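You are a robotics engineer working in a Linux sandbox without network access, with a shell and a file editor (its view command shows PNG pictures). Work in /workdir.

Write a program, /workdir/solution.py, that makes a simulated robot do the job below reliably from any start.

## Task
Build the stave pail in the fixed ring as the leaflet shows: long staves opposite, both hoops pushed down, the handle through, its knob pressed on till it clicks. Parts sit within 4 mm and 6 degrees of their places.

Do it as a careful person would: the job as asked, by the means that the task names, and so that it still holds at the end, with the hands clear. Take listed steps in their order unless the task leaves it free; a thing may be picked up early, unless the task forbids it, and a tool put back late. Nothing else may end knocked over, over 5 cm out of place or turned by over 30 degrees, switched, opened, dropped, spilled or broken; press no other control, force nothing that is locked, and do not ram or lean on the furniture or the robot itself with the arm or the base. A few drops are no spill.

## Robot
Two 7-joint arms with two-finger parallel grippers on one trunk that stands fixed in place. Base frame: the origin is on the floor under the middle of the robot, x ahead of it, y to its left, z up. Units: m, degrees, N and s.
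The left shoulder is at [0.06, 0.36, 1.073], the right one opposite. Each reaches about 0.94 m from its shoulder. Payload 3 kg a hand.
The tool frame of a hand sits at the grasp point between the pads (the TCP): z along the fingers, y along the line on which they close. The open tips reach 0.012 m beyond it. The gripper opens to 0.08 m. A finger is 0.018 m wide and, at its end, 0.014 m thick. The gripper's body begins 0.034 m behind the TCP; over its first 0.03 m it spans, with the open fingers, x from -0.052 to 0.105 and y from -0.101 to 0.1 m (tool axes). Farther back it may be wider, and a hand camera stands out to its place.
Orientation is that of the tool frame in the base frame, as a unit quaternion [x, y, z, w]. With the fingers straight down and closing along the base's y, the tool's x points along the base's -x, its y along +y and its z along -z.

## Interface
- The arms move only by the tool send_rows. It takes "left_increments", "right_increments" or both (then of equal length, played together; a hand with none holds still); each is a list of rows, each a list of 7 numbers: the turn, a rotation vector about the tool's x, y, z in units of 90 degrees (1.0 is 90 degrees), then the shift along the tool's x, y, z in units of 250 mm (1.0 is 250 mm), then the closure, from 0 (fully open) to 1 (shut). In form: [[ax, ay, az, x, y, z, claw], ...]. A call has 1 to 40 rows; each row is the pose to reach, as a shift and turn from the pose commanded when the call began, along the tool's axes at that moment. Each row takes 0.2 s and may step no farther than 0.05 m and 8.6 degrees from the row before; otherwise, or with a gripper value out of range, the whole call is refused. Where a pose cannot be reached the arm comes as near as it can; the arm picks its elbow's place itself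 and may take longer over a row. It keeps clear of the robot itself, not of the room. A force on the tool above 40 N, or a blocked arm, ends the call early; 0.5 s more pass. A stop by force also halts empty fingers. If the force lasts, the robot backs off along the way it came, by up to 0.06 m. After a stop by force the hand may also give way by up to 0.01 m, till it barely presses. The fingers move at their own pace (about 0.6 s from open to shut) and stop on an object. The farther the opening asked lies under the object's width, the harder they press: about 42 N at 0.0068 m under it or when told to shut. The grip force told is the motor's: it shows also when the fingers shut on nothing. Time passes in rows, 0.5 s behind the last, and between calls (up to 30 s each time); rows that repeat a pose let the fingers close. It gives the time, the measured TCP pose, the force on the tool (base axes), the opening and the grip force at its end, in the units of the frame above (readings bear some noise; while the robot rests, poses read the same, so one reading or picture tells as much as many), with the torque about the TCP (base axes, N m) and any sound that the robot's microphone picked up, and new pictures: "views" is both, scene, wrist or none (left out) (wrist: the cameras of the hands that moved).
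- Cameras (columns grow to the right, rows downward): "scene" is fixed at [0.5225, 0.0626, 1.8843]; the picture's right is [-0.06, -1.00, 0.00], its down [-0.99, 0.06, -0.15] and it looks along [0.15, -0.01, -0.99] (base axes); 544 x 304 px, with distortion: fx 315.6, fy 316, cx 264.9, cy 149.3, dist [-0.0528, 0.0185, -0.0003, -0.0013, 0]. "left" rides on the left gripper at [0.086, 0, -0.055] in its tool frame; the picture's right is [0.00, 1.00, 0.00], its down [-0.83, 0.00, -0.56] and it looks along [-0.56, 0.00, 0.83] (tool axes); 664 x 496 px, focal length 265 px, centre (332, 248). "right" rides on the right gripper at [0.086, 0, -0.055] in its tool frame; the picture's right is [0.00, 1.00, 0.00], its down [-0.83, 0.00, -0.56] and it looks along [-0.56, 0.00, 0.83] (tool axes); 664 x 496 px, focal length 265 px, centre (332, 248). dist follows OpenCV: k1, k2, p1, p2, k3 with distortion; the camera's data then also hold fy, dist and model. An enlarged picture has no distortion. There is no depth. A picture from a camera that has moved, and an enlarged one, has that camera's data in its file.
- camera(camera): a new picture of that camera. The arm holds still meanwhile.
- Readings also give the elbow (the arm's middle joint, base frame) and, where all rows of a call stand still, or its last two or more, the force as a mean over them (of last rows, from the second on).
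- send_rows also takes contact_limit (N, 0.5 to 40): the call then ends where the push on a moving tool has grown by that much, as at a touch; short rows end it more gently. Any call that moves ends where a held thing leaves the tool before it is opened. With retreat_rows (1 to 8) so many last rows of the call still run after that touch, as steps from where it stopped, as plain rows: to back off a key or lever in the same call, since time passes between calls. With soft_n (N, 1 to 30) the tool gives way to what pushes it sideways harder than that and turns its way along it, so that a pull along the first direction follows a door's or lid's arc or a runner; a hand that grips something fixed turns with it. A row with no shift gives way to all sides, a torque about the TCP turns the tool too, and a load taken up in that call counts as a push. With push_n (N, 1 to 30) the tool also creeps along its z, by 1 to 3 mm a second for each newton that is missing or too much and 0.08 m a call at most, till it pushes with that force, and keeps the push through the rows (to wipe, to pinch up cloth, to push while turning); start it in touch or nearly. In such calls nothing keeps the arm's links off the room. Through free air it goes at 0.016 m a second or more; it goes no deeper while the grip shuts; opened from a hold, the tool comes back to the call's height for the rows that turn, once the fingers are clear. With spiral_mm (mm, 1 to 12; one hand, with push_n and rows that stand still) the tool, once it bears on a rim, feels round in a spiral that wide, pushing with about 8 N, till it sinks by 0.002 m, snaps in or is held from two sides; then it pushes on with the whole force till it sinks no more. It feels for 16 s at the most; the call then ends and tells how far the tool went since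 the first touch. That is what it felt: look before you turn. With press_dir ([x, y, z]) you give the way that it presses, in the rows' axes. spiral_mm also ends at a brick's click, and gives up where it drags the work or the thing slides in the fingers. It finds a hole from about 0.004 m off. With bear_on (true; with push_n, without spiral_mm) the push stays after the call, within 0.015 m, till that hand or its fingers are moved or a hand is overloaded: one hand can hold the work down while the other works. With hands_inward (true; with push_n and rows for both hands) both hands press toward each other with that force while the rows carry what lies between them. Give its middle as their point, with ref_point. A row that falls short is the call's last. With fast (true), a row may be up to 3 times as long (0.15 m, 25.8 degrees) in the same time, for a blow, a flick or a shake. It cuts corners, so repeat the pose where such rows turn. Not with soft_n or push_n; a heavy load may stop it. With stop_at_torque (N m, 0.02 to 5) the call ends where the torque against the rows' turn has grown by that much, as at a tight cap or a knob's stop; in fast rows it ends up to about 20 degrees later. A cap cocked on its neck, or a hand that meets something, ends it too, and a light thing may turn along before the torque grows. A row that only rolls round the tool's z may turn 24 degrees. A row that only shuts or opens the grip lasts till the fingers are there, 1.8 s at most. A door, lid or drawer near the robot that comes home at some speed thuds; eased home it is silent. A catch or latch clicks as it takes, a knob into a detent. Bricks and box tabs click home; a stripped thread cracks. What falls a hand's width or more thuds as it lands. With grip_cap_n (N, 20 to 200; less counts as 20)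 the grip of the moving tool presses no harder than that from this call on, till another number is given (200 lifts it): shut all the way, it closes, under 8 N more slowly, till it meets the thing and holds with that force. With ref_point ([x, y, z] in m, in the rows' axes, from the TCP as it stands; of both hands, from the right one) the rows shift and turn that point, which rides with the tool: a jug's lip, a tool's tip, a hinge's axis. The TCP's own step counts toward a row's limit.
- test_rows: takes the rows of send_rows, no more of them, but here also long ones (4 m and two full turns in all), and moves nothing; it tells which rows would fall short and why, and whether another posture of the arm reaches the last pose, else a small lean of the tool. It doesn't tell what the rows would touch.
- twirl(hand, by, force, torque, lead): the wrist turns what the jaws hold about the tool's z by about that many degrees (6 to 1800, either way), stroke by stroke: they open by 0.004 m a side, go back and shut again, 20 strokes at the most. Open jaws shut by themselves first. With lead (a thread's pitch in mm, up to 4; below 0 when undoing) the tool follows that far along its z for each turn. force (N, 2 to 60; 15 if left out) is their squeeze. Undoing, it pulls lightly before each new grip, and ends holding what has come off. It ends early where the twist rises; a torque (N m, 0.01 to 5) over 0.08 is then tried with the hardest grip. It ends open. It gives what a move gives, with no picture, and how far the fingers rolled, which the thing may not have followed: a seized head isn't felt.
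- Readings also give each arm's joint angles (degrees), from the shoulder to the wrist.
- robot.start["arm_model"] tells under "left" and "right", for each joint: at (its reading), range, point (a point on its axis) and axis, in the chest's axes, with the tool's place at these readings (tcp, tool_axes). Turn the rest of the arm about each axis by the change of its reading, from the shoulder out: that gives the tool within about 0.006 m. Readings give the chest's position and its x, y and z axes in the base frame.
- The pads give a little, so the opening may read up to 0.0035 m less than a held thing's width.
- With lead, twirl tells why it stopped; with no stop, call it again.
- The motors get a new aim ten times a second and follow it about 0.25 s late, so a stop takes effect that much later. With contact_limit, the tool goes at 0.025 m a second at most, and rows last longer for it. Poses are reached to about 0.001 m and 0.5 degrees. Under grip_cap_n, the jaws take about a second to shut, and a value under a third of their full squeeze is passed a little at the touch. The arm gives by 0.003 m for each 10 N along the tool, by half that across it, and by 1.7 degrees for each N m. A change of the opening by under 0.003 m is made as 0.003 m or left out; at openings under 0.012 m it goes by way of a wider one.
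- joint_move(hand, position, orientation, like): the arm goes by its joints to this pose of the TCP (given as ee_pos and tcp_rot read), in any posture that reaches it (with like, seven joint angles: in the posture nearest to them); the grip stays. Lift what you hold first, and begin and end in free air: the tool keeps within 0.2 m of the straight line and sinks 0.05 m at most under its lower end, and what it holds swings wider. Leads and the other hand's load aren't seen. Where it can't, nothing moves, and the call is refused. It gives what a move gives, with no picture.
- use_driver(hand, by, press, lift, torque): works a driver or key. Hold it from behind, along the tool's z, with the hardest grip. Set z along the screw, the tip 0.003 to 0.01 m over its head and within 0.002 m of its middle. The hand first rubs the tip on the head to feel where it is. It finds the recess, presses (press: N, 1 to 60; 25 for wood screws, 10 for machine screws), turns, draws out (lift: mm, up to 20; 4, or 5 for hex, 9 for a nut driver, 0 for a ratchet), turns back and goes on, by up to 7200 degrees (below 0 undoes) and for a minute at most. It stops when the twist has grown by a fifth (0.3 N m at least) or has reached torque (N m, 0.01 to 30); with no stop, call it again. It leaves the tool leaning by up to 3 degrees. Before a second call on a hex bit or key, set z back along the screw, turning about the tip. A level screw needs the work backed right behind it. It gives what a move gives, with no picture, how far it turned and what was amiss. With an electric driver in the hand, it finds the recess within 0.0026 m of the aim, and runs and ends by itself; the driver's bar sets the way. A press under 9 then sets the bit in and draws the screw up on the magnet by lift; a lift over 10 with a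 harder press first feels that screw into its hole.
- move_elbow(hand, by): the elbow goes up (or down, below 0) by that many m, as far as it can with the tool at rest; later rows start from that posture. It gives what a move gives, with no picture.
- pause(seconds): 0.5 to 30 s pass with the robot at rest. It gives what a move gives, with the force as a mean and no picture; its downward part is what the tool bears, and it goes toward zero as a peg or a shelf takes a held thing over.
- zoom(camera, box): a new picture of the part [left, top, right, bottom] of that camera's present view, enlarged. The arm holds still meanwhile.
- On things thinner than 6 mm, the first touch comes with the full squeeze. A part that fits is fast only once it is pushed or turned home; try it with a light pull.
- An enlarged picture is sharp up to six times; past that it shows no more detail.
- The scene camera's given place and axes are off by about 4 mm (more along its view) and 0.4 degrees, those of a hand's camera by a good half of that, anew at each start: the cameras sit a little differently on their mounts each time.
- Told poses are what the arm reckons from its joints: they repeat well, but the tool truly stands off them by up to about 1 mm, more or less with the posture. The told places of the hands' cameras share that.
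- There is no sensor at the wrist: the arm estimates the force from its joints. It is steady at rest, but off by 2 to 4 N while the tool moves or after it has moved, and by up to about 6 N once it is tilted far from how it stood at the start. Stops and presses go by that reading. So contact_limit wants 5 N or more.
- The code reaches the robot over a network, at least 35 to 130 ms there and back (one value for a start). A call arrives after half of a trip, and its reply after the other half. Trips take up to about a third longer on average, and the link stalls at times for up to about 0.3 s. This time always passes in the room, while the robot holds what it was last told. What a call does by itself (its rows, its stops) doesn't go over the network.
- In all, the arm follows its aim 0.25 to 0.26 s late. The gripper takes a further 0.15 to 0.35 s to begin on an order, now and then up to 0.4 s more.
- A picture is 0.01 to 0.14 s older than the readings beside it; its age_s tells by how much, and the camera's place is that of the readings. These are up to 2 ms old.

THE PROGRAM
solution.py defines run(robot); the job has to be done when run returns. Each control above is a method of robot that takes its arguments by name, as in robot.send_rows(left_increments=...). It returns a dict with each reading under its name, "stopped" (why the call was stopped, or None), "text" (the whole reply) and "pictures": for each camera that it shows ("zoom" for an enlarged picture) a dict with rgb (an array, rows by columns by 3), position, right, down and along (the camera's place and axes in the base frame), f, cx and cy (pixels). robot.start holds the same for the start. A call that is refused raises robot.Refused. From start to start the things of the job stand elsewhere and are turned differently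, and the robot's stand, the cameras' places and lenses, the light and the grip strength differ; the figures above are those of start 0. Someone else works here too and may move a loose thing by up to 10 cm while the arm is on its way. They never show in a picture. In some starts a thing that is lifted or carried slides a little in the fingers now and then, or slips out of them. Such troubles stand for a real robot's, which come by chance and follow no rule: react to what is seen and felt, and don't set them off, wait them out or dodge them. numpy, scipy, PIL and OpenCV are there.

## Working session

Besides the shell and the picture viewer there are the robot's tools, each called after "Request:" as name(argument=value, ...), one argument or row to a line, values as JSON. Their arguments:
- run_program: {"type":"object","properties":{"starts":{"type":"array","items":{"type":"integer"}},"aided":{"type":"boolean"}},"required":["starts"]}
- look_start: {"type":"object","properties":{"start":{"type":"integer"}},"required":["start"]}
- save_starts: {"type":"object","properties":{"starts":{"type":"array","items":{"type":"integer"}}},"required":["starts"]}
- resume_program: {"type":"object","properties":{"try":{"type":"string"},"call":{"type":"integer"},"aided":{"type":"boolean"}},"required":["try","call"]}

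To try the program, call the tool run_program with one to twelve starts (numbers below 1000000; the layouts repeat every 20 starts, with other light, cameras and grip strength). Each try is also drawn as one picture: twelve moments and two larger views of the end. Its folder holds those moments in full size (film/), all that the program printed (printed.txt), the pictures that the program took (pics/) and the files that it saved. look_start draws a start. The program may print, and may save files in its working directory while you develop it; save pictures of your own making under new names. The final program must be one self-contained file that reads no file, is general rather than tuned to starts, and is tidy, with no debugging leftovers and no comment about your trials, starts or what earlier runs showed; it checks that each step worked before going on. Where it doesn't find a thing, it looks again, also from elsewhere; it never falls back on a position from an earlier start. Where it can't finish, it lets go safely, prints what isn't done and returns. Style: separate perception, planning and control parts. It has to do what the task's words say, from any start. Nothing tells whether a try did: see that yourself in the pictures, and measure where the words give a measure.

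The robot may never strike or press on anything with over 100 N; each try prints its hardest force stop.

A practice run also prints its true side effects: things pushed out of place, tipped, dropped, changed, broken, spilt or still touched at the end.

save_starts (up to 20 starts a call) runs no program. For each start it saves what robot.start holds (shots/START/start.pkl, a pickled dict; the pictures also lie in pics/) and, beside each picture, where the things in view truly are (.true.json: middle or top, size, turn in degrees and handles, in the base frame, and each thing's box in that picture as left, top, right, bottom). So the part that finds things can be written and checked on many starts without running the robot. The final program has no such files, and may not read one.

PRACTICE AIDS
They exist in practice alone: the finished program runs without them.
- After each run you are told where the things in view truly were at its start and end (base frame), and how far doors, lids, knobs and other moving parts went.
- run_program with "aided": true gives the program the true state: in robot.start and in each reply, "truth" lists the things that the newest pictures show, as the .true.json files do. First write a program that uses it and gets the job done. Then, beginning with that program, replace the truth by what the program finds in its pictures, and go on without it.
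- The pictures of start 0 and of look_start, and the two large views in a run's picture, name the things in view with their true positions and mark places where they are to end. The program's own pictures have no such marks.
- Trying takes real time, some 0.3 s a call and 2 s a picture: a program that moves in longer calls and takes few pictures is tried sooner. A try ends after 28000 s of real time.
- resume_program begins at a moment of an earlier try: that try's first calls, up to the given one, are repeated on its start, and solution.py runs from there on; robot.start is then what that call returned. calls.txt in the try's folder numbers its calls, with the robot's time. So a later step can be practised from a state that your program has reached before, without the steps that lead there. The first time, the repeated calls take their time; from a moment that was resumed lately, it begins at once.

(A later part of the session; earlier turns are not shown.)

```bash
cd /workdir; cat dev/src/40_routes* dev/src/41_staves*
```

```text
# ======================================================================================
# Planning: what an arm can reach, and its ways through free air
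# ======================================================================================

DOWN = frame(-Z, Y)


def poses_of(coordinates):
    """Tool poses from rows of (x, y, z, tilt about x, tilt about y, yaw from DOWN)."""
    coordinates = np.atleast_2d(coordinates)
    tilts = Rotation.from_rotvec(coordinates[:, 3:] * [1, 1, 0])
    yaws = Rotation.from_rotvec(coordinates[:, 3:] * [0, 0, 1])
    poses = np.tile(np.eye(4), (len(coordinates), 1, 1))
    poses[:, :3, :3] = (tilts * yaws).as_matrix() @ DOWN
    poses[:, :3, 3] = coordinates[:, :3]
    return poses


def effort(first, second):
    """The length of a way between coordinates, with turns counted in."""
    return np.linalg.norm((second - first) * [1, 1, 1, 0.25, 0.25, 0.2], axis=-1)


class Kinematics:
    """One arm's reach with its elbow up. Its twist is the hand's turn on the wrist, in degrees."""

    def __init__(self, model, chest):
        points = outward(chest, model["point"])
        axes = np.array(model["axis"]) @ chest[:3, :3].T
        self.first_tool = chest @ pose(model["tcp"], frame(*np.array(model["tool_axes"])[[2, 1]]))
        self.shoulder = points[0]
        self.upper_arm = np.linalg.norm(points[3] - points[0])
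        self.forearm = np.linalg.norm(points[4] - points[3])
        self.crook = math.acos(abs(unit(points[4] - points[3]) @ unit(axes[4])))
        wrist = inward(self.first_tool, points[5])
        self.behind, self.aside = -wrist[2], math.hypot(*wrist[:2])
        self.sense = -np.sign(axes[6] @ self.first_tool[:3, 2])
        self.twist_zero = azimuth(wrist) - self.sense * model["at"][6]
        self.twist_range = np.sort(self.twist_at(np.array(model["range"][6])))

    def twist_at(self, last_joint):
        return self.twist_zero + self.sense * last_joint

    def spare(self, tools):
        """How much farther the arm could stretch."""
        way = tools[..., :3, 3] - self.shoulder
        along = dot(way, tools[..., :3, 2])
        across = np.sqrt(np.maximum(dot(way, way) - along ** 2, 0))
        return self.upper_arm + self.forearm - np.hypot(along - self.behind, across - self.aside)

    def wrist_angles(self, tools):
        """The twist, the bend between forearm and hand, and that bend's roll from downward."""
        z = tools[..., :3, 2]
        stem = tools[..., :3, 3] - self.behind * z - self.shoulder
        forearm = unit(stem)
        for _ in range(3):
            side = -unit(forearm - z * dot(forearm, z)[..., None])
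            wrist = stem + self.aside * side
            length = np.linalg.norm(wrist, axis=-1)
            cosine = (self.forearm ** 2 + length ** 2 - self.upper_arm ** 2) / (2 * self.forearm * length)
            dip = (np.arccos(np.clip(cosine, -1, 1)) + self.crook)[..., None]
            ahead = unit(wrist)
            forearm = ahead * np.cos(dip) - unit(Z - ahead * ahead[..., 2:]) * np.sin(dip)
        twist = np.degrees(np.arctan2(dot(side, tools[..., :3, 1]), dot(side, tools[..., :3, 0])))
        roll = angle(np.cross(forearm, z), np.cross(forearm, -Z))
        return wrapped(twist, self.twist_range.mean()), angle(forearm, z), roll

    def twist_room(self, tools):
        """Degrees left to the end of the twist, with what a swing of the elbow adds."""
        twist = self.wrist_angles(tools)[0]
        swing = np.interp(self.spare(tools), [0.0, 0.03], [-4.0, 10.0])
        return np.minimum(twist - self.twist_range[0], self.twist_range[1] - twist) + swing

    def ease(self, tools):
        """Above zero where the arm is neither stretched, twisted to its end nor straight at the wrist."""
        _, bend, roll = self.wrist_angles(tools)
        return np.min([(self.spare(tools) - 0.002) / 0.002, self.twist_room(tools) / 3,
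                       (bend - 20) / 20, (130 - roll) / 20], axis=0)

    def coordinates(self, tool, twist=None):
        """The inverse of poses_of, with the yaw counted the way that the wrist can go."""
        tilt = unit(np.cross(-Z, tool[:3, 2])) * math.radians(angle(-Z, tool[:3, 2]))
        yaw = azimuth((rotation(-tilt) @ tool[:3, :3] @ DOWN.T)[:, 0])
        leaning = [np.r_[tool[:3, 3], share * tilt[:2], math.radians(yaw)] for share in np.linspace(0, 1, 8)]
        twists = self.wrist_angles(poses_of(leaning))[0]
        by_tilt = wrapped(np.diff(twists)).sum()
        upright = (twists[-1] if twist is None else twist) - by_tilt
        yaw = wrapped(yaw, upright + azimuth(tool[:3, 3] - self.shoulder))
        return np.r_[tool[:3, 3], tilt[:2], math.radians(yaw)]


class Relief:
    """The heights of all that stands above a floor, grown by a clearance."""

    CELL, CORNER, CELLS = 0.004, np.array([0.0, -1.0]), (400, 500)

    def __init__(self, floor, points, clearance=0.012):
        heights = np.full(self.CELLS, floor, np.float32)
        np.maximum.at(heights, self._cells(points), points[:, 2])
        size = 2 * round(clearance / self.CELL) + 1
        disc = cv2.getStructuringElement(cv2.MORPH_ELLIPSE, (size, size))
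        self.heights = cv2.dilate(heights, disc) + 0.008

    def _cells(self, points):
        cells = np.rint((points[..., :2] - self.CORNER) / self.CELL).astype(int)
        cells = np.clip(cells, 0, np.array(self.CELLS) - 1)
        return cells[..., 0], cells[..., 1]

    def clears(self, tools, cloud):
        """Whether a cloud that rides on the tool stays above everything, for each pose."""
        points = cloud @ np.swapaxes(tools[..., :3, :3], -1, -2) + tools[..., None, :3, 3]
        return (points[..., 2] > self.heights[self._cells(points)]).all(axis=-1)


class Router:
    """Finds ways and viewpoints for a hand with all that it carries."""

    def __init__(self, kinematics, relief, cloud):
        self.kinematics, self.relief, self.cloud = kinematics, relief, cloud
        self.random = np.random.default_rng(0)

    def admits(self, tools):
        return (self.kinematics.ease(tools) > 0) & self.relief.clears(tools, self.cloud)

    def _is_open(self, start, goal):
        count = max(2, math.ceil(effort(start, goal) / 0.012))
        tools = poses_of(np.linspace(start, goal, count + 1))
        ease, twists = self.kinematics.ease(tools), self.kinematics.wrist_angles(tools)[0]
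        return (ease.min() >= min(0, ease[0], ease[-1]) and np.abs(np.diff(twists)).max() < 30
                and self.relief.clears(tools[1:-1], self.cloud).all())

    def _corners(self, start, goal):
        if self._is_open(start, goal):
            return []
        lifted = grid([0], [0], np.arange(0.02, 0.25, 0.02), [0], [0], [0])
        for spread in (0.5, 1.0, 2.0):
            shares = np.repeat(self.random.choice([0, 0, 0.25, 0.5, 0.75, 1, 1], (900, 2)), 3, axis=1)
            noise = self.random.normal(size=(900, 6)) * [0.05, 0.05, 0.05, 0.15, 0.15, 0.3]
            vias = start + shares * (goal - start) + spread * (noise + [0, 0, 0.04, 0, 0, 0])
            vias = vias[self.admits(poses_of(vias))]
            vias = vias[np.argsort(effort(start, vias) + effort(vias, goal))][:200]
            vias = sorted([*vias, *(via for via in np.r_[start + lifted, goal + lifted]
                                    if self.admits(poses_of(via))[0])],
                          key=lambda via: effort(start, via) + effort(via, goal))
            firsts, lasts = [], []
            for via in vias:
                from_start, to_goal = self._is_open(start, via), self._is_open(via, goal)
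                if from_start and to_goal:
                    return [via]
                firsts += [via] * int(from_start)
                lasts += [via] * int(to_goal)
            pairs = sorted(itertools.product(firsts[:25], lasts[:25]),
                           key=lambda p: effort(start, p[0]) + effort(*p) + effort(p[1], goal))
            for pair in pairs[:250]:
                if self._is_open(*pair):
                    return list(pair)
        raise Trouble("there is no free way for the hand")

    def route(self, start, twist, goal):
        """The poses of a free way, spaced as rows."""
        ends = [self.kinematics.coordinates(start, twist), self.kinematics.coordinates(goal)]
        corners = [ends[0], *self._corners(*ends), ends[1]]
        poses = []
        for first, second in zip(corners, corners[1:]):
            way = second - first
            count = math.ceil(max(np.linalg.norm(way[:3]) / 0.04,
                                  (np.linalg.norm(way[3:5]) + abs(way[5])) / math.radians(8), 1))
            poses += list(poses_of(np.linspace(first, second, count + 1)[1:]))
        return poses

    def viewpoint(self, mount, target, direction, distance, twist, bearing=Z):
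        """The free tool pose that comes nearest to the wish.

        The camera is to stand at that distance and in that direction from the target, and to see
        it along `bearing` in its own axes.
        """
        count = 6000
        directions = unit(unit(direction) + self.random.normal(size=(count, 3))
                          * self.random.choice([0.03, 0.15, 0.4], (count, 1)))
        distances = distance * np.exp(self.random.choice([-0.15, 0, 0, 0.15, 0.3, 0.5], count))
        sides = unit(np.cross(directions, self.random.normal(size=(count, 3))))
        cameras = np.tile(np.eye(4), (count, 1, 1))
        cameras[:, :3, :3] = (np.stack([np.cross(directions, sides), sides, -directions], axis=-1)
                              @ frame(bearing, Y).T)
        cameras[:, :3, 3] = target + directions * distances[:, None]
        tools = cameras @ inverse(mount)
        twists, bends, rolls = self.kinematics.wrist_angles(tools)
        costs = ((angle(directions, direction) / 15) ** 2 + (np.log(distances / distance) / 0.25) ** 2
                 + ((twists - twist) / 50) ** 2)
        easy = ((self.kinematics.spare(tools) > 0.008) & (self.kinematics.twist_room(tools) > 20)
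                & (bends > 35) & (bends < 140) & (rolls < 70))
        for tool in tools[easy][np.argsort(costs[easy])]:
            if self.relief.clears(shifted(tool, -0.01 * Z), self.cloud):
                return tool
        raise Trouble("the camera cannot get a look at it")


# ======================================================================================
# Planning: grips on the staves, and their ways into the ring
# ======================================================================================

STAVE_UP, STAVE_OUT = unit([-TAPER, 0, 1]), unit([1, 0, TAPER])
GROOVE_AIM = 0.0008
FACE_OPENING, EDGE_OPENING, LET_GO_OPENING = 0.028, 0.072, 0.018


def mid_wall(height):
    return (inner_radius(height) + outer_radius(height)) / 2


def face_grip(side, slant=0.0, offset=0.0, depth=0.012):
    """The tool in a short stave's frame, with the pads on its faces and the tips so deep."""
    height = SHORT_HEIGHT - depth + FINGERTIP
    return pose([mid_wall(height), offset, height], frame(turn(STAVE_OUT, slant) @ -STAVE_UP, side * STAVE_OUT))


def edge_grip(side, slant):
    """The tool in a long stave's frame, with the pads on its edges beside the hole."""
    return pose([mid_wall(HOLE_HEIGHT) + 0.001, 0, HOLE_HEIGHT + 0.003],
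                frame(turn(Y, slant) @ -STAVE_UP, side * Y))


def shortfall(values, wanted):
    return np.maximum(wanted - np.asarray(values), 0)


class Surroundings:
    """The bodies round a stave's place, for measuring the gaps to them point by point."""

    def __init__(self, bodies, place):
        middle = outward(place, SHORT_STAVE.middle)
        self.neighbours = [(body, body.cloud) for body in bodies
                           if np.linalg.norm((body.middle - middle)[:2]) < 0.06]
        cloud = np.concatenate([np.zeros((0, 3)), *(body.cloud for body in bodies)])
        self.tops = cloud[cloud[:, 2] > place[2, 3] + LEDGES[1]]

    def hand_gaps(self, tool, opening):
        return hand_distance(tool, opening, self.tops)

    def gaps(self, stave):
        own = stave.cloud
        return np.concatenate([[1.0], *(np.r_[body.distance(own), stave.distance(cloud)]
                                        for body, cloud in self.neighbours)])


@dataclass
class Seating:
    """A way to bring a stave home: the grip, and how the stave stands when it is let go."""
    cost: float
    grip: np.ndarray
    lean: float = 0.0
    sway: float = 0.0
    rise: float = 0.002


def strain(kinematics, tool):
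    """How far a pose is from being reached with ease, as a length."""
    return (shortfall(kinematics.spare(tool), 0.005)
            + 0.0003 * shortfall(kinematics.twist_room(tool), 3.0))


def plan_long_seating(kinematics, source, place, racked, seated):
    """The least slanted grip that reaches both the stave in the rack and its place."""
    def seating(side, slant):
        grip = edge_grip(side, slant)
        cost = 1e-4 * slant
        for end, surroundings in ((source, racked), (place, seated)):
            tools = np.array([shifted(end, rise * Z) @ grip for rise in (0, 0.06)])
            cost += (shortfall(kinematics.spare(tools), 0.012).sum() + 10 * strain(kinematics, tools).sum()
                     + 0.02 * shortfall(kinematics.ease(tools), 0).sum()
                     + shortfall(surroundings.hand_gaps(tools[0], EDGE_OPENING), 0.012).sum())
        return Seating(cost, grip)

    return min((seating(side, slant) for side in (-1, 1) for slant in range(0, 80, 2)),
               key=lambda option: option.cost)


def plan_short_seating(kinematics, source, place, seated):
    """The grip, and the least lean at letting go, that keep the hand clear and within reach."""
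    def unpack(side, values):
        lean, sway, slant, offset, rise, depth = values
        return Seating(0.0, face_grip(side, slant, offset / 1000, depth / 1000), lean, sway, rise / 1000)

    def faults(values, side):
        plan = unpack(side, values)
        stave = Body(SHORT_STAVE, leaning(place, plan.lean, plan.sway, (GROOVE_AIM, 0, plan.rise)))
        tool = stave.pose @ plan.grip
        return np.r_[500 * shortfall(seated.hand_gaps(tool, LET_GO_OPENING), 0.007),
                     1000 * shortfall(seated.gaps(stave), 0.0002),
                     10000 * strain(kinematics, tool),
                     10000 * strain(kinematics, shifted(source, 0.06 * Z) @ plan.grip),
                     (values - [0, 0, 0, 0, 3, 13]) * [0.35, 0.5, 0.07, 0.1, 0.2, 0.6]]

    options = []
    for side, lean, slant in itertools.product((-1, 1), (0, -8), (-15, 0, 15)):
        start = np.array([lean, 0, slant, 0, 6.0, 12.0])
        if np.linalg.norm(faults(start, side)) < 300:
            result = least_squares(faults, start, args=(side,), max_nfev=30, x_scale=[1, 1, 3, 3, 2, 2],
                                   bounds=([-12, -8, -30, -12, 3, 10], [5, 8, 30, 12, 9, 13]))
            options.append(unpack(side, result.x))
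            options[-1].cost = result.cost
    return min(options, key=lambda option: option.cost, default=Seating(math.inf, np.eye(4)))


def plan_descent(router, load, place, plan, seated):
    """The held stave's poses from free air down to where it is let go."""
    grip = inverse(load.pose)

    def stave_at(values, rise):
        out, aside, lean, sway = values
        return Body(load.shape, leaning(place, lean, sway, (out / 1000, aside / 1000, rise)))

    def faults(values, rise, below):
        stave = stave_at(values, rise)
        tool = stave.pose @ grip
        wanted = np.interp(rise, [0.012, 0.03, 0.06], [0.0002, 0.002, 0.005])
        in_groove = np.interp(rise, [0.016, 0.03], [20, 0.03])
        return np.r_[500 * shortfall(seated.hand_gaps(tool, LET_GO_OPENING), 0.007),
                     np.interp(rise, [0.01, 0.03], [1000, 400]) * shortfall(seated.gaps(stave), wanted),
                     10000 * strain(router.kinematics, tool),
                     (values - below) * [0.15, 0.15, 0.25, 0.25],
                     (values[:2] - [1000 * GROOVE_AIM, 0]) * in_groove, 0.05 * values[2:]]

    values, staves = np.array([1000 * GROOVE_AIM, 0, plan.lean, plan.sway]), []
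    for rise in np.r_[np.arange(plan.rise, 0.036, 0.008), np.arange(0.045, 0.26, 0.015)]:
        values = least_squares(faults, values, args=(rise, values), max_nfev=25, x_scale=[2, 2, 1, 1]).x
        stave = stave_at(values, rise)
        tool = stave.pose @ grip
        if (router.kinematics.spare(tool) < 0.002 or seated.gaps(stave).min() < -0.002
                or seated.hand_gaps(tool, LET_GO_OPENING).min(initial=1.0) < -0.001):
            break
        staves.append(stave.pose)
        if rise > 0.04 and router.relief.clears(shifted(tool, -0.003 * Z), router.cloud):
            return staves[::-1]
    raise Trouble("as it is held, there is no way down to the stave's place")


def plan_nudge(kinematics, place, axes, seated, outward_push=True, opening=0.024):
    """The tool pose at which one fingertip has pushed a leaning short stave upright."""
    way = 1 if outward_push else -1
    side = -way * np.sign(axes[:, 1] @ place[:3, 0])
    height = SHORT_HEIGHT - 0.007
    radius = inner_radius(height) - 0.002 if outward_push else outer_radius(height) + 0.002

    def tool_at(values):
        turned = rotation(np.radians(values[:3])) @ axes
        corners = np.array([[x, side * opening / 2, FINGERTIP] for x in (-0.009, 0.009)]) @ turned.T
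        foremost = abs((corners[0] - corners[1]) @ place[:3, 0]) / 2
        return pose(outward(place, [radius - way * foremost, values[3] / 1000, height]) - corners.mean(axis=0),
                    turned)

    def faults(values):
        tool = tool_at(values)
        return 1000 * np.r_[0.4 * shortfall(seated.hand_gaps(tool, opening), 0.007),
                            10 * strain(kinematics, tool), values * [7e-5, 7e-5, 7e-5, 1e-4]]

    results = [least_squares(faults, [0, 0, yaw, 0], max_nfev=25, bounds=([-23, -23, -26, -12], [23, 23, 26, 12]))
               for yaw in (-17, 0, 17)]
    return tool_at(min(results, key=lambda result: result.cost).x)
```

```bash
cd /workdir; cat dev/src/60_control* dev/src/70_workshop* dev/src/71_stavework*
```

```text
# ======================================================================================
# Control: one arm with its gripper and camera
# ======================================================================================

class Slipped(Trouble):
    """The held thing has left the fingers."""


class Arm:
    """Drives one arm. `load` is the body that it holds, posed in the tool frame.

    `bias` and `correction` make up for the errors in the told poses of the arm and its camera.
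    """

    def __init__(self, robot, name):
        self.robot, self.name = robot, name
        start = robot.start
        chest = pose(start["chest position"], np.array(start["chest axes"]).T)
        self.kinematics = Kinematics(start["arm_model"][name], chest)
        picture = start["pictures"][name]
        self.mount = inverse(self.kinematics.first_tool) @ camera_pose(picture)
        self.focal, self.centre = picture["f"], np.array([picture["cx"], picture["cy"]])
        self.picture_size = np.array(picture["rgb"].shape[1::-1])
        self.bias, self.correction = np.zeros(3), np.eye(4)
        self.load = None
        self.opening = FULL_OPENING
        self.read(start)

    def read(self, reply):
        name = self.name
        self.tool = pose(reply[f"{name}_ee_pos"] + self.bias,
                         Rotation.from_quat(reply[f"{name}_tcp_rot"]).as_matrix())
        self.force = np.array(reply[f"{name}_wrist_force"])
        self.width = reply[f"{name}_gripper_width"]
        self.joints = np.array(reply[f"{name}_joint angles"])

    @property
    def twist(self):
        return self.kinematics.twist_at(self.joints[6])

    @property
    def camera(self):
        return self.tool @ self.mount @ self.correction

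    def cloud(self):
        """Points on the hand and on its load, in the tool frame."""
        hand = hand_cloud(max(self.opening, self.width))
        return np.concatenate([hand, self.load.cloud]) if self.load else hand

    def rows(self, poses):
        steps = [inverse(self.tool) @ goal for goal in poses]
        return [[*(Rotation.from_matrix(step[:3, :3]).as_rotvec() / (math.pi / 2)).tolist(),
                 *(step[:3, 3] / 0.25).tolist(), float(1 - self.opening / FULL_OPENING)]
                for step in steps]

    def _send(self, poses, **options):
        reply = self.robot.send_rows(**{f"{self.name}_increments": self.rows(poses)}, **options)
        self.read(reply)
        if "left the tool" in (reply["stopped"] or ""):
            self.load = None
            raise Slipped("it slipped out of the fingers")
        if "out of reach" in reply["text"] and apart(self.tool, poses[-1])[0] > 0.003:
            raise Trouble(f"the {self.name} arm fell short")
        return reply

    def _calls(self, poses):
        """Cuts a way into calls, each of which begins where the tool then stands."""
        while poses:
            distance, swing = apart(self.tool, poses[0])
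            if distance > 0.048 or swing > 8.4:
                poses = line(self.tool, poses[0], 0.04) + poses[1:]
            count = next((k for k, goal in enumerate(poses) if k == 40 or apart(self.tool, goal)[1] > 150),
                         len(poses))
            yield poses[:count]
            poses = poses[count:]

    def follow(self, poses, opening=None):
        """Goes through the poses, where nothing should be met."""
        if opening is not None:
            self.opening = opening
        for part in self._calls(list(poses)):
            stop = self._send(part)["stopped"]
            if stop:
                raise Trouble(f"the {self.name} arm was stopped: {stop}")

    def feel(self, poses, limit=7.0):
        """Goes through the poses till something is touched, and tells whether it was."""
        return any(self._send(part, contact_limit=limit)["stopped"] for part in self._calls(list(poses)))

    def move(self, goal, step=0.015, opening=None):
        self.follow(line(self.tool, goal, step), opening)

    def settle(self, goal):
        """Takes out what is left of the error after a longer move."""
        for _ in range(3):
            distance, swing = apart(self.tool, goal)
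            if distance < 0.0003 and swing < 0.2:
                return
            self.follow(line(self.tool, goal, 0.015) + [goal])

    def grip(self, opening):
        """Works the fingers with the tool at rest."""
        self.follow([self.tool] * 3, opening)

    def look(self, around=None):
        """A view from the hand's camera; enlarged, if there are points that it should frame."""
        if around is None:
            picture = self.robot.camera(camera=self.name)["pictures"][self.name]
        else:
            points = inward(self.camera, around)
            pixels = self.centre + self.focal * points[:, :2] / np.maximum(points[:, 2:], 0.02)
            low, high = pixels.min(axis=0), pixels.max(axis=0)
            share = np.clip(np.max((high - low + 16) / self.picture_size), 1 / 6, 1)
            size = share * self.picture_size
            corner = np.clip((low + high - size) / 2, 0, self.picture_size - size)
            box = np.rint(np.r_[corner, corner + size]).astype(int).tolist()
            picture = self.robot.zoom(camera=self.name, box=box)["pictures"]["zoom"]
        camera = shifted(camera_pose(picture), self.bias) @ self.correction
        return View(picture, camera, Body(finger_shape(self.width), self.tool))

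    def calibrate(self, bias, correction):
        self.tool = shifted(self.tool, bias - self.bias)
        self.kinematics.shoulder = self.kinematics.shoulder + bias - self.bias
        self.bias, self.correction = bias, correction

    def relax(self):
        """Brings an elbow that has wandered back up; the tool has to be in free air."""
        if abs(self.joints[2]) > 15:
            upright = self.joints * [0.5, 1, 0, 1, 0, 1, 1]
            self.read(self.robot.joint_move(
                hand=self.name, position=(self.tool[:3, 3] - self.bias).tolist(), like=upright.tolist(),
                orientation=Rotation.from_matrix(self.tool[:3, :3]).as_quat().tolist()))


# ======================================================================================
# The job: what is known of the table, and moves over it
# ======================================================================================

ATTEMPTS = 6
PARKING = np.array([0.5, 0.45, 1.05])


class Workshop:
    """The two arms, and what has been seen of the table."""

    def __init__(self, robot):
        self.robot = robot
        self.left, self.right = self.arms = Arm(robot, "left"), Arm(robot, "right")
        self.floor = min(arm.tool[2, 3] for arm in self.arms) - 0.04
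        self.tint = self.pail = self.rack = None
        self.base, self.racked, self.seated, self.fitted = [], [], [], []

    @property
    def table_height(self):
        return self.pail[2, 3] + RING_FOOT

    def bodies(self, *left_out):
        rack = [self.rack] if self.rack else []
        return all_but(self.base + rack + self.racked + self.seated + self.fitted, *left_out)

    def other(self, arm):
        return self.left if arm is self.right else self.right

    def router(self, arm):
        other = self.other(arm)
        clouds = [outward(other.tool, other.cloud()), *(body.cloud for body in self.bodies())]
        if self.pail is not None:
            behind = grid(np.arange(0, 0.3, 0.008), span(0.9, 0.008), [0])
            clouds.append(self.pail[:3, 3] + 0.2 * X + behind + 2 * behind[:, :1] * Z)
        return Router(arm.kinematics, Relief(self.floor, np.concatenate(clouds)), arm.cloud())

    def travel(self, arm, goal, opening=None):
        """Takes the hand through free air to the goal."""
        if opening is not None and opening < arm.opening:
            arm.grip(opening)
        arm.opening = arm.opening if opening is None else opening
        self.get_clear(arm)
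        arm.follow(self.router(arm).route(arm.tool, arm.twist, goal))
        arm.settle(goal)

    def get_clear(self, arm):
        """Draws a hand that stands among things up and back till it is in free air."""
        router = self.router(arm)
        if router.relief.clears(shifted(arm.tool, 0.003 * Z), router.cloud):
            return
        ways = [Z] if arm.load else [-arm.tool[:3, 2], unit(Z - arm.tool[:3, 2]), Z]
        for distance, way in itertools.product(np.arange(0.01, 0.2, 0.01), ways):
            goal = shifted(arm.tool, distance * way)
            if router.relief.clears(goal, router.cloud) and arm.kinematics.spare(goal) > 0:
                arm.move(goal)
                return

    def hover_over(self, arm, goal, opening, way=None, least=0.035):
        """The nearest pose in free air from which the goal is reached in a straight line."""
        way = -goal[:3, 2] if way is None else way
        router = self.router(arm)
        for distance in np.arange(least, 0.2, 0.005):
            hover = shifted(goal, distance * way)
            if router.relief.clears(shifted(hover, -0.002 * Z), hand_cloud(opening)):
                return hover
        raise Trouble("there is no room for the hand")

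    def park(self, arm):
        goal = pose(PARKING * [1, np.sign(arm.kinematics.shoulder[1]), 1], DOWN)
        if apart(arm.tool, goal)[0] > 0.01:
            self.travel(arm, goal)
            arm.relax()

    def view(self, arm, target, direction, distance, twist=None, around=None):
        """Looks at the target from as near to the wished viewpoint as the arm gets."""
        self.get_clear(arm)
        if not arm.load:
            arm.opening = FULL_OPENING
        twist = arm.twist if twist is None else twist
        self.travel(arm, self.router(arm).viewpoint(arm.mount, target, direction, distance, twist))
        return arm.look(around)

    def scene_view(self):
        picture = self.robot.camera(camera="scene")["pictures"]["scene"]
        return View(picture, camera_pose(picture))

    def wide_views(self, arm, target):
        """Views of a stretch of table from one side after another, for as long as they are wanted."""
        home = unit((arm.kinematics.shoulder - target) * [1, 1, 0])
        for lean in (0.1 * home, 0.7 * home, 0.4 * (home + np.cross(Z, home)), 0.4 * (home - np.cross(Z, home))):
            yield self.view(arm, target, Z + lean, 0.42, 0)

    # ---------------------------------------------------------------- getting to know the table

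    def survey(self):
        self.find_pail()
        for arm in self.arms:
            self.calibrate(arm)
        self.find_staves()

    def find_pail(self):
        self.park(self.right)
        middle = np.r_[WORK_AREA.mean(axis=0), TABLE_HEIGHTS.mean()]
        for view in self.wide_views(self.left, middle):
            self.tint = measure_table_tint(view)
            pail = find_pail(view, self.tint)
            if pail is not None:
                self.set_pail(pail)
                rack = find_rack(view, self.tint, self.table_height)
                if rack:
                    self.rack = rack
                    return
        raise Trouble("the ring and the rack were not found")

    def set_pail(self, pail):
        self.pail = pail
        self.base = [Body(RING, pail), Body(BOTTOM, pail)]

    def calibrate(self, arm):
        """Measures the errors of the arm and its camera, by looking at the bottom from all round."""
        self.park(self.other(arm))
        self.floor = self.table_height + RACK_HEIGHT + 0.01
        tall = centred(Shape([RACK.cloud * [1.1, 1.1, 6.8]]), self.rack.pose[:3, :3],
                       self.table_height + 0.105, self.rack.middle)
        self.racked = [tall]
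        target = outward(self.pail, BOTTOM_THICKNESS * Z)
        home = unit((arm.kinematics.shoulder - target) * [1, 1, 0])
        way = np.sign(arm.kinematics.twist_range.mean())
        side = way * np.cross(Z, home)
        views = [self.view(arm, target, Z + lean, distance, way * twist, self.base[0].cloud)
                 for lean, distance, twist in (
                     (home, 0.4, 0), (0.3 * home - 0.4 * side, 0.25, -85), (0.1 * home, 0.19, 0),
                     (0.8 * home, 0.2, 0), (0.3 * home + 0.4 * side, 0.25, 85), (0.2 * home, 0.33, 170))]
        pail, correction = calibrate(views, self.pail)
        if arm is self.left:
            self.set_pail(upright_pail(pail))
        arm.calibrate(self.pail[:3, 3] - pail[:3, 3], correction)

    def find_staves(self):
        arm, views = self.right, []
        target = self.rack.middle + 0.11 * Z
        frame_points = self.racked[0].cloud
        for lean, twist in ((0 * X, 150), (0.3 * Y, 60), (0 * X, -20), (-0.5 * X, 0), (-0.4 * Y, 70)):
            views.append(self.view(arm, target, Z + lean, 0.28, twist, frame_points))
            rack = find_rack(views[-1], self.tint, self.table_height) if len(views) >= 3 else None
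            if rack:
                try:
                    self.rack, self.racked = rack, find_racked_staves(views, rack)
                    self.floor = self.table_height + RACK_HEIGHT
                    return
                except Trouble as trouble:
                    print(f"{trouble}; looking again")
        raise Trouble("the staves were not found")

    # ---------------------------------------------------------------- holding things

    def take(self, arm, body, widths, lift=0.05):
        """Shuts the fingers on the body and lifts it."""
        arm.grip(0.0)
        if not widths[0] < arm.width < widths[1]:
            raise Trouble("the fingers did not close on it")
        arm.load = Body(body.shape, inverse(arm.tool) @ body.pose)
        arm.move(shifted(arm.tool, lift * Z), 0.012)
        if arm.width < widths[0]:
            arm.load = None
            raise Slipped("it slipped out of the fingers")

    def check_load(self, arm, views=None):
        """Sees how the load lies in the hand by now."""
        views = views or [arm.look(outward(arm.tool, arm.load.cloud))]
        load = refind_held(views, arm.tool, arm.load, self.bodies())
        if load:
            arm.load = load
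        return load is not None


class StaveWork:
    """Brings the staves from the rack into the ring."""

    # The leaflet's order: the long ones, the far four, the near four.
    LONG_PLACES = (-90, 90)
    SHORT_PLACES = (-54, -18, 18, 54, 234, 126, 198, 162)

    def __init__(self, shop):
        self.shop = shop
        shorts = [stave for stave in shop.racked if stave.shape is SHORT_STAVE]
        self.handover = min(shorts, key=lambda stave: self.distance(shop.left, stave)).pose

    @staticmethod
    def distance(arm, body):
        return np.linalg.norm(body.middle - arm.kinematics.shoulder)

    def place(self, degrees):
        return self.shop.pail @ pose(axes=turn(Z, degrees))

    def racked(self, shape):
        return [stave for stave in self.shop.racked if stave.shape is shape]

    def run(self):
        for degrees in self.LONG_PLACES:
            self.seat(self.place(degrees), self.choose_long)
        for degrees in self.SHORT_PLACES:
            self.seat(self.place(degrees), self.choose_short)

    def choose_long(self, place, seated):
        shop = self.shop
        stave = min(self.racked(LONG_STAVE), key=lambda body: body.middle[1])
        racked = Surroundings(all_but(shop.racked, stave), stave.pose)
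        plans = {arm: plan_long_seating(arm.kinematics, stave.pose, place, racked, seated) for arm in shop.arms}
        arm = min(plans, key=lambda arm: plans[arm].cost)
        return arm, stave, plans[arm]

    def choose_short(self, place, seated):
        """The right arm takes staves as they stand; the left reaches only the handover place."""
        shop = self.shop
        stave = min(self.racked(SHORT_STAVE), key=lambda body: self.distance(shop.right, body))
        plan = plan_short_seating(shop.right.kinematics, stave.pose, place, seated)
        if plan.cost < 3:
            return shop.right, stave, plan
        other_plan = plan_short_seating(shop.left.kinematics, self.handover, place, seated)
        if other_plan.cost > plan.cost:
            return shop.right, stave, plan
        return shop.left, self.hand_over(), other_plan

    def hand_over(self):
        """The stave at the handover place, after bringing one there if need be."""
        shop = self.shop
        for stave in self.racked(SHORT_STAVE):
            if np.linalg.norm(stave.middle - outward(self.handover, SHORT_STAVE.middle)) < 0.02:
                return stave
        stave = max(self.racked(SHORT_STAVE), key=lambda body: self.distance(shop.right, body))
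        self.fetch(shop.right, stave, face_grip(1, depth=0.016))
        return self.put_in_rack(shop.right, self.handover)

    def seat(self, place, choose):
        shop = self.shop
        seated = Surroundings(shop.seated, place)
        arm, stave, plan = choose(place, seated)
        self.fetch(arm, stave, plan.grip)
        way = plan_descent(shop.router(arm), arm.load, place, plan, seated)
        self.lower(arm, way)
        self.let_go(arm, place, seated)
        shop.seated.append(Body(stave.shape, place))
        shop.get_clear(arm)
        refind_seated([arm.look(shop.seated[-1].cloud)], stave.shape, place, shop.bodies(shop.seated[-1]))

    # ---------------------------------------------------------------- out of the rack

    def fetch(self, arm, stave, grip):
        """Takes a stave out of the rack, again and again if it slips back."""
        self.shop.park(self.shop.other(arm))
        for _ in range(ATTEMPTS):
            try:
                self.pick(arm, stave, grip)
                return
            except Trouble as trouble:
                print(f"Taking a stave: {trouble}")
                if arm.load:
                    raise
                if stave not in self.shop.racked:
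                    self.shop.racked.append(stave)
                arm.grip(self.opening_for(stave.shape))
        raise Trouble("a stave could not be taken from the rack")

    @staticmethod
    def opening_for(shape):
        return EDGE_OPENING if shape is LONG_STAVE else FACE_OPENING

    def pick(self, arm, stave, grip):
        shop, opening = self.shop, self.opening_for(stave.shape)
        shop.travel(arm, shop.hover_over(arm, stave.pose @ grip, opening), opening)
        seen = refind_racked([arm.look(stave.cloud)], stave.shape, stave.pose, shop.bodies(stave), 0.012)
        if not seen:
            raise Trouble("it is not where it stood")
        stave.pose = shifted(stave.pose, stance(seen, stave.pose)[2][1] * stave.pose[:3, 1])
        upright = stave.pose @ grip
        goal = pose((seen.pose @ grip)[:3, 3], upright[:3, :3])
        arm.move(backed(goal, 0.025))
        if arm.feel(line(arm.tool, goal, 0.005), 9):
            raise Trouble("the fingers met something")
        if abs(stance(seen, stave.pose)[0]) > 1.5:
            arm.move(upright, 0.004)
        shop.racked.remove(stave)
        shop.take(arm, stave, (0.038, 0.05) if stave.shape is LONG_STAVE else (0.007, 0.0125))
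        shop.check_load(arm)

    def put_in_rack(self, arm, place):
        stave = Body(arm.load.shape, place)
        self.lower(arm, [leaning(place, 0, 0, (0.0005, 0, rise)) for rise in (0.06, 0.04, 0.002)])
        arm.grip(self.opening_for(stave.shape))
        arm.load = None
        self.shop.racked.append(stave)
        self.shop.get_clear(arm)
        return stave

    # ---------------------------------------------------------------- into a groove

    def lower(self, arm, way):
        """Brings the held stave down a way of poses, and feels its tongue into the groove."""
        def tools(poses, out=0.0):
            return [shifted(stave, out * way[-1][:3, 0]) @ inverse(arm.load.pose) for stave in poses]

        self.shop.travel(arm, tools(way)[0])
        self.shop.check_load(arm)
        low = max(k for k, stave in enumerate(way) if stave[2, 3] > way[-1][2, 3] + 0.028)
        arm.follow(chained(arm.tool, tools(way[:low + 1]), 0.015))
        for out in (0, 0.0015, -0.0015, 0.003, -0.003):
            self.shop.check_load(arm)
            steps = tools(way[low:], out)
            arm.settle(steps[0])
            arm.feel(chained(arm.tool, steps[1:], 0.004))
            if arm.tool[2, 3] < steps[-1][2, 3] + 0.002:
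                return
            print(f"The stave stands {1000 * (arm.tool[2, 3] - steps[-1][2, 3]):.0f} mm high; trying again")
            arm.move(steps[0], 0.008)
        raise Trouble("the stave's tongue does not find the groove")

    def let_go(self, arm, place, seated):
        stave = Body(arm.load.shape, arm.tool @ arm.load.pose)
        arm.load = None
        if stave.shape is LONG_STAVE:
            arm.grip(EDGE_OPENING)
        elif stance(stave, place)[0] > -3:
            arm.grip(LET_GO_OPENING)
        else:
            nudge = plan_nudge(arm.kinematics, place, arm.tool[:3, :3], seated)
            arm.grip(LET_GO_OPENING)
            arm.follow(line(arm.tool, nudge, 0.003, 2) + [nudge], 0.024)
        arm.move(backed(arm.tool, 0.025), 0.008)
```

```bash
cd /workdir; cat dev/dbg.py dev/m1.py dev/lib.py; cat runs/024_start1/dbg.txt
```

```text
import pickle,sys,time as _time
np.set_printoptions(precision=1,suppress=True,linewidth=200)
LOG=[]; CALLS=[0]; QUIET=open('dbg.txt','w')
def say(*a): print('[%d]'%CALLS[0],*a,file=QUIET,flush=True)
class Spy:
    def __init__(s,r): s._r=r; s.start=r.start; s.Refused=r.Refused; s.truth=r.start.get('truth'); s.pic=None
    def __getattr__(s,n):
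        f=getattr(s._r,n)
        def g(**kw):
            CALLS[0]+=1; r=f(**kw)
            if r.get('pictures'): s.truth=r.get('truth'); s.pic=list(r['pictures'].values())[0]
            for l in r['text'].split('\n'):
                if 'heard' in l or 'out of reach' in l: say('   ',l[:150])
            if r.get('stopped'): say('    STOP',r['stopped'][:90])
            return r
        return g
def near(truth,body):
    if not truth: return ''
    t=min(truth,key=lambda t:np.linalg.norm(np.array(t['centre'])-body.middle)); c=body.cloud
    lo,hi=body.shape.cloud.min(0),body.shape.cloud.max(0)
    return 'vs truth %s tilt %s/%.1f'%((body.middle-t['centre'])*1e3,t['tilt'],angle(body.pose[:3,2],Z))
def spy(robot):
    R=Spy(robot); G=globals(); look=Arm.look
    def look2(s,around=None):
        v=look(s,around); v.rec=dict(pic=R.pic,cam=v.pose,tool=s.tool,width=s.width,truth=R.truth,call=CALLS[0],arm=s.name); return v
    Arm.look=look2
    def names(bs): return [(next((k for k,v in G.items() if v is b.shape),None),b.pose) for b in bs]
    def wrap(name,show):
        f=G[name]
        def g(views,*a):
            r=f(views,*a); t=getattr(views[0],'rec',{}).get('truth')
            LOG.append(dict(fn=name,views=[v.rec for v in views],args=[names(x) if isinstance(x,list) else names([x])[0] if isinstance(x,Body) else names([Body(x,0)])[0][0] if isinstance(x,Shape) else x for x in a],out=r and r.pose))
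            say(name,'NONE' if r is None else show(r,views,t,*a)); return r
        G[name]=g
    def st(r,views,t,shape,place,others,*a):
        l,s,f=stance(r,place); return 'lean %.1f sway %.1f foot %s sup %.2f %s'%(l,s,f*1e3,support(views,r,others),near(t,r))
    def hd(r,views,t,tool,load,others):
        b=Body(r.shape,tool@r.pose); d=r.pose@inverse(load.pose); piv=FOOT if 'STAVE' in names([r])[0][0] else np.zeros(3)
        return 'shift %s turn %s foot %s sup %.2f %s'%(d[:3,3]*1e3,np.degrees(Rotation.from_matrix(d[:3,:3]).as_rotvec()),(outward(r.pose,piv)-outward(load.pose,piv))*1e3,support(views,b,others),near(t,b))
    wrap('refind_racked',st); wrap('refind_seated',st); wrap('refind_held',hd)
    return R
def dump(): pickle.dump(LOG,open('log.pkl','wb'))
def state(shop):
    nm=lambda bs:[(next((k for k,v in globals().items() if v is b.shape),None),b.pose) for b in bs]
    return dict(arms=[(a.bias,a.correction,a.mount) for a in shop.arms],tint=shop.tint,pail=shop.pail,rack=shop.rack.pose,racked=nm(shop.racked),seated=nm(shop.seated),floor=shop.floor)
def report(R,tag,C=np.array([.81,.1])):
    r=R.camera(camera='scene'); out=[]
    for t in r.get('truth') or []:
        c=np.array(t['centre']); d=c[:2]-C
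        if np.linalg.norm(d)<.13 and t['name']!='pail bottom':
            if 'stave' in t['name']: out.append('%s%.0f r%.0f z%.0f t%d'%(t['name'][0],np.degrees(np.arctan2(d[1],d[0])),np.linalg.norm(d)*1e3,t['foot_top_z'][0]*1e3-755,t['tilt']))
            else: out.append('%s %s t%d'%(t['name'],t['centre'],t['tilt']))
    say(tag,' | '.join(out))
def run(robot):
    R=spy(robot); shop=Workshop(R); t=_time.time()
    try:
        shop.survey(); say('survey',shop.pail[:3,3]*1e3,shop.right.bias*1e3,np.array([s.middle[:2] for s in shop.racked]).T*1e3); pickle.dump(state(shop),open('state.pkl','wb'))
        w=StaveWork(shop); seat=w.seat
        def seat2(place,choose): say('=== seat',round(azimuth(place[:3,0]))); seat(place,choose); report(R,'   ->')
        w.seat=seat2; w.run()
    finally: dump(); print('real',_time.time()-t)
import glob,pickle,sys,time,json
exec(''.join(open(f).read() for f in sorted(glob.glob('/workdir/dev/src/[0-9]*.py'))))
from PIL import Image
np.set_printoptions(precision=2,suppress=True,linewidth=200)
def data(n): return pickle.load(open(sorted(glob.glob(f'/workdir/runs/*_start{n}/data.pkl'))[-1],'rb'))
def mkview(d,corr=np.eye(4)):
    corr=d['cam'] if 'cam' in d else camera_pose(d['pic'])@corr
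    v=View(d['pic'],corr,Body(finger_shape(d['width']),d['tool']) if 'tool' in d else None); v.rgb=d['pic']['rgb']; return v
def draw(v,bodies,others=(),k=1):
    im=cv2.cvtColor(v.lab,cv2.COLOR_Lab2RGB); im=cv2.resize((im*255).astype(np.uint8),None,fx=k,fy=k,interpolation=cv2.INTER_CUBIC)
    for b in bodies:
        i=v.edges_of(b,[o for o in [*bodies,*others] if o is not b])
        if len(i):
            for p in (v.normals_of(b,i)[0]+.5)*k-.5: cv2.circle(im,(int(p[0]*16),int(p[1]*16)),10,(255,0,255),-1,cv2.LINE_AA,4)
    return im
def sheet(ims,cols=2,w=None):
    if w: ims=[cv2.resize(i,(w,int(i.shape[0]*w/i.shape[1])),interpolation=cv2.INTER_AREA) for i in ims]
    H=max(i.shape[0] for i in ims); W=max(i.shape[1] for i in ims); out=np.zeros((H*((len(ims)+cols-1)//cols),W*cols,3),np.uint8)
    for k,i in enumerate(ims): out[k//cols*H:k//cols*H+i.shape[0],k%cols*W:k%cols*W+i.shape[1]]=i
    Image.fromarray(out).save('/workdir/pics/m.png')
PAIL=pose([.81,.1,.755])
def rackb(x,y): return Body(LONG_STAVE if x>.8 else SHORT_STAVE,pose([x+(0.0706 if x>.8 else 0.0728),y,0.748],turn(Z,180)))
def calibrated(D):
    out={}
    for arm in('left','right'):
        P,C=calibrate([mkview(d) for d in D['views'] if d['tag']=='cal' and d['arm']==arm],PAIL); out[arm]=(PAIL[:3,3]-P[:3,3],C)
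    def mk(d):
        b,C=out[d['arm']]; v=mkview(d,C); v.pose[:3,3]+=b; return v
    return mk
[89] survey [809.9  99.3 754.5] [ 1.1 -1.2  0.5] [[ 715.8  648.1  648.3  716.1  715.9  648.1  783.7  783.6  853.4  853.4]
 [-263.9 -263.6 -180.7  -97.5 -180.9  -97.7  -98.3 -180.8  -98.  -263.7]]
[89] === seat -90
[95] refind_racked lean 0.1 sway 0.1 foot [-0.9  0.1  0.4] sup 0.75 vs truth [ 0.1 -0.7 -0.1] tilt 0/0.1
[100] refind_held shift [-1.2  1.4  0.1] turn [ 0.2 -0.1 -0.4] foot [-1.4  0.3  0.3] sup 0.80 vs truth [ 0.3 -0.4 -0.1] tilt 0/0.4
[105] refind_held shift [-1.2  0.4  1.1] turn [ 0.1 -0.1  0.3] foot [-1.3  0.7  1.2] sup 0.88 vs truth [ 0.4  0.2 -0.5] tilt 0/0.4
[107] refind_held shift [-0.  -0.   0.1] turn [0.1 0.1 0.2] foot [ 0.3  0.1 -0.1] sup 0.89 vs truth [ 0.4  0.6 -0.7] tilt 0/0.2
[114] refind_seated lean 0.1 sway -0.1 foot [-0.5  0.1  0.3] sup 0.83 vs truth [-0.1 -0.2 -0.2] tilt 0/0.1
[115]    -> l-90 r72 z0 t0
[115] === seat 90
[127] refind_racked lean 0.1 sway -0.1 foot [-1.  -1.3  0.7] sup 0.72 vs truth [0.2 0.1 0.3] tilt 0/0.2
[132] refind_held shift [ 2.3  0.4 -0.3] turn [-0.6 -0.1 -0. ] foot [ 2.2  1.1 -0.6] sup 0.74 vs truth [-0.1  0.2  1.1] tilt 0/0.4
[139] refind_held shift [ 1.8  0.2 -0.5] turn [-0.2  0.2  0.3] foot [ 2.  -0.5  0. ] sup 0.71 vs truth [ 0.9 -0.3  2.4] tilt 1/0.6
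[141] refind_held shift [ 1.5  0.3 -0.8] turn [ 0.2 -0.2  0. ] foot [ 1.3  0.1 -1.3] sup 0.77 vs truth [-0.1  0.8  3.7] tilt 1/0.4
[147] refind_held shift [-1.2  0.1  0.2] turn [-0.2  0.3  0.1] foot [-0.9 -0.   1.1] sup 0.72 vs truth [ 0.1 -0.4  3.5] tilt 0/0.6
[154] refind_seated lean 0.3 sway -0.1 foot [ 0.  -0.   1.4] sup 0.77 vs truth [ 0.1 -0.2  0.9] tilt 0/0.3
[155]    -> l-90 r72 z0 t0 | l90 r72 z0 t0
[155] === seat -54
[163] refind_racked lean 0.1 sway -0.1 foot [-0.1 -1.9  0.7] sup 0.86 vs truth [-0.9  1.   0.8] tilt 0/0.1
[168] refind_held shift [ 1.   0.1 -2.4] turn [-0.3 -1.   1. ] foot [-1.   1.1 -1.9] sup 0.76 vs truth [0.5 2.  1.8] tilt 0/1.1
[173] refind_held shift [ 0.7 -0.4 -0.4] turn [-0.1 -0.2  0. ] foot [ 0.4 -0.2 -0.3] sup 0.83 vs truth [-2.  -1.2  2.1] tilt 10/10.5
[175] refind_held shift [ 0.5 -0.1  0.1] turn [0.1 0.4 0.1] foot [ 1.3 -0.2 -0.1] sup 0.44 vs truth [-2.6 -2.   2. ] tilt 6/5.9
[184] refind_seated lean -0.4 sway -0.3 foot [-0.6 -1.8  3.8] sup 0.91 vs truth [-1.9 -1.6  3.8] tilt 0/0.5
[185]    -> l-91 r72 z0 t0 | l90 r72 z0 t0 | s-54 r73 z0 t0
[185] === seat -18
[196] refind_racked lean 0.1 sway 0.0 foot [-0.4  0.9  0.3] sup 0.81 vs truth [-0.9 -2.2  0.5] tilt 0/0.1
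[201] refind_held shift [ 1.   0.6 -1.1] turn [ 0.2 -1.3 -0.1] foot [-1.7  0.2 -1.1] sup 0.80 vs truth [-0.5 -1.8  0.5] tilt 0/1.3
[206] refind_held shift [ 0.3  0.2 -0.4] turn [-0.  -0.   0.4] foot [ 0.2  0.2 -0.4] sup 0.81 vs truth [-0.4 -2.3  1.4] tilt 1/0.0
[208] refind_held shift [ 0.2 -0.2 -1.6] turn [0.  0.3 0. ] foot [ 0.8 -0.2 -1.6] sup 0.79 vs truth [-0.5 -2.2  2.9] tilt 1/0.2
[221] refind_racked lean 0.0 sway 0.0 foot [0.6 0.  0.4] sup 0.78 vs truth [-0.5 -1.7  0.5] tilt 0/0.0
[226] refind_held shift [ 0.9  0.  -0.8] turn [-0.1 -1.3  0. ] foot [-1.6  0.1 -1. ] sup 0.74 vs truth [-0.1 -2.4  0.3] tilt 0/1.3
[232] refind_held shift [ 1.2  0.5 -0.6] turn [ 0.2 -0.4  0.3] foot [ 0.2  0.  -0.7] sup 0.81 vs truth [0.7 2.4 1.7] tilt 11/11.6
[234] refind_held shift [ 5.   0.  -3.1] turn [-0.2 -2.6  1. ] foot [-0.3  0.3 -3.6] sup 0.85 vs truth [0.6 5.  4.1] tilt 11/12.9
[238]     STOP stopped in row 8 (left hand): the force on the tool changed by as much as was asked; the c
[240] refind_held shift [-1.9 -0.1  1. ] turn [ 0.2  0.6 -0.2] foot [-0.8 -0.4  1.1] sup 0.81 vs truth [0.3 4.2 2.9] tilt 9/10.4
[244]     STOP stopped in row 8 (left hand): the force on the tool changed by as much as was asked; the c
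[246] refind_held shift [-1.   0.6  1.4] turn [ 0.2  0.3 -0.6] foot [-0.3  0.3  1.4] sup 0.84 vs truth [0.7 2.9 1.5] tilt 10/10.7
[250]     STOP stopped in row 12 (left hand): the force on the tool changed by as much as was asked; the 
[254] refind_seated lean 0.0 sway -0.6 foot [-1.   0.3  1.7] sup 0.79 vs truth [0.3 0.4 1.7] tilt 0/0.6
[255]    -> l-92 r72 z0 t0 | s-18 r73 z0 t0 | l90 r73 z0 t0 | s-57 r74 z0 t0
[255] === seat 18
[264] refind_racked lean 0.1 sway 0.1 foot [-0.4  0.9  0.5] sup 0.78 vs truth [-1.1 -1.5  0.6] tilt 0/0.1
[269] refind_held shift [ 2.1  0.3 -2.7] turn [-0.1 -1.1 -0. ] foot [-0.1  0.6 -2.7] sup 0.76 vs truth [ 0.1 -2.3  2.9] tilt 0/1.1
[274] refind_held shift [ 0.6  0.4 -1.2] turn [-0.  -0.2  0. ] foot [ 0.1  0.5 -1.2] sup 0.79 vs truth [-0.  -2.8  3.9] tilt 1/0.6
[276] refind_held shift [ 0.2 -0.2 -0.2] turn [ 0.1 -0.  -0. ] foot [ 0.1 -0.3 -0.2] sup 0.77 vs truth [ 0.3 -2.8  3.5] tilt 2/0.2
[282] refind_held shift [ 0.  -0.2  0.1] turn [-0.1  0.  -0. ] foot [0.1 0.  0.1] sup 0.78 vs truth [ 0.  -2.8  4. ] tilt 2/0.5
[286]     STOP stopped in row 7 (right hand): the force on the tool changed by as much as was asked; the 
[288] refind_held shift [-2.7  0.3  2.8] turn [-0.6  1.  -0.5] foot [-0.6  1.4  2.7] sup 0.83 vs truth [ 0.  -1.2  0.6] tilt 2/1.2
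[300] refind_racked lean -0.0 sway 0.0 foot [-1.3  1.   0.3] sup 0.80 vs truth [ 0.4 -2.7  0.4] tilt 0/0.0
[305] refind_held shift [ 0.5 -1.2 -1.5] turn [-0.1  0.4  1.1] foot [ 1.2 -1.2 -1.4] sup 0.76 vs truth [ 0.2 -3.7  0.4] tilt 0/0.5
[311] refind_held shift [ 0.4 -0.1 -0.2] turn [ 0.1 -0.5  0.2] foot [-0.6 -0.4 -0.3] sup 0.78 vs truth [-1.4  3.1  0.9] tilt 10/9.5
[313] refind_held shift [0.1 0.2 0.1] turn [-0.1 -1.1 -0.3] foot [-1.9  0.3 -0.2] sup 0.80 vs truth [-0.6  2.9  0.6] tilt 8/7.9
[321] refind_seated lean -0.2 sway -2.7 foot [-0.4 -1.7  4.2] sup 0.81 vs truth [-0.7  2.5  4.1] tilt 0/2.7
[322]    -> l-92 r72 z0 t0 | s16 r73 z0 t0 | s-21 r74 z0 t0 | l90 r72 z0 t0 | s-57 r74 z0 t0
[322] === seat 54
[332] refind_racked lean 0.1 sway 0.1 foot [-0.   2.   0.4] sup 0.80 vs truth [-0.9 -2.4  0.5] tilt 0/0.1
[337] refind_held shift [ 1.1  0.9 -1.5] turn [ 0.4 -1.4 -0.2] foot [-1.7  0.2 -1.5] sup 0.79 vs truth [-0.5 -2.5  0.7] tilt 0/1.5
[342] refind_held shift [ 1.   0.  -0.8] turn [ 0.2 -0.3  0.1] foot [ 0.5 -0.3 -0.8] sup 0.74 vs truth [ 0.  -2.8  2.1] tilt 1/0.4
[344] refind_held shift [ 0.4  0.3 -1.1] turn [0.1 0.1 0.3] foot [ 0.5  0.1 -1.1] sup 0.75 vs truth [ 0.1 -3.2  3.7] tilt 2/0.2
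[359] refind_racked lean -0.0 sway 0.0 foot [-0.3  0.7  0.4] sup 0.80 vs truth [-0.7 -2.3  0.4] tilt 0/0.0
[364] refind_held shift [ 0.8  0.4 -3.4] turn [ 0.3 -1.1 -0.6] foot [-1.5 -0.5 -3. ] sup 0.77 vs truth [ 0.2 -2.2  2.5] tilt 0/1.2
```

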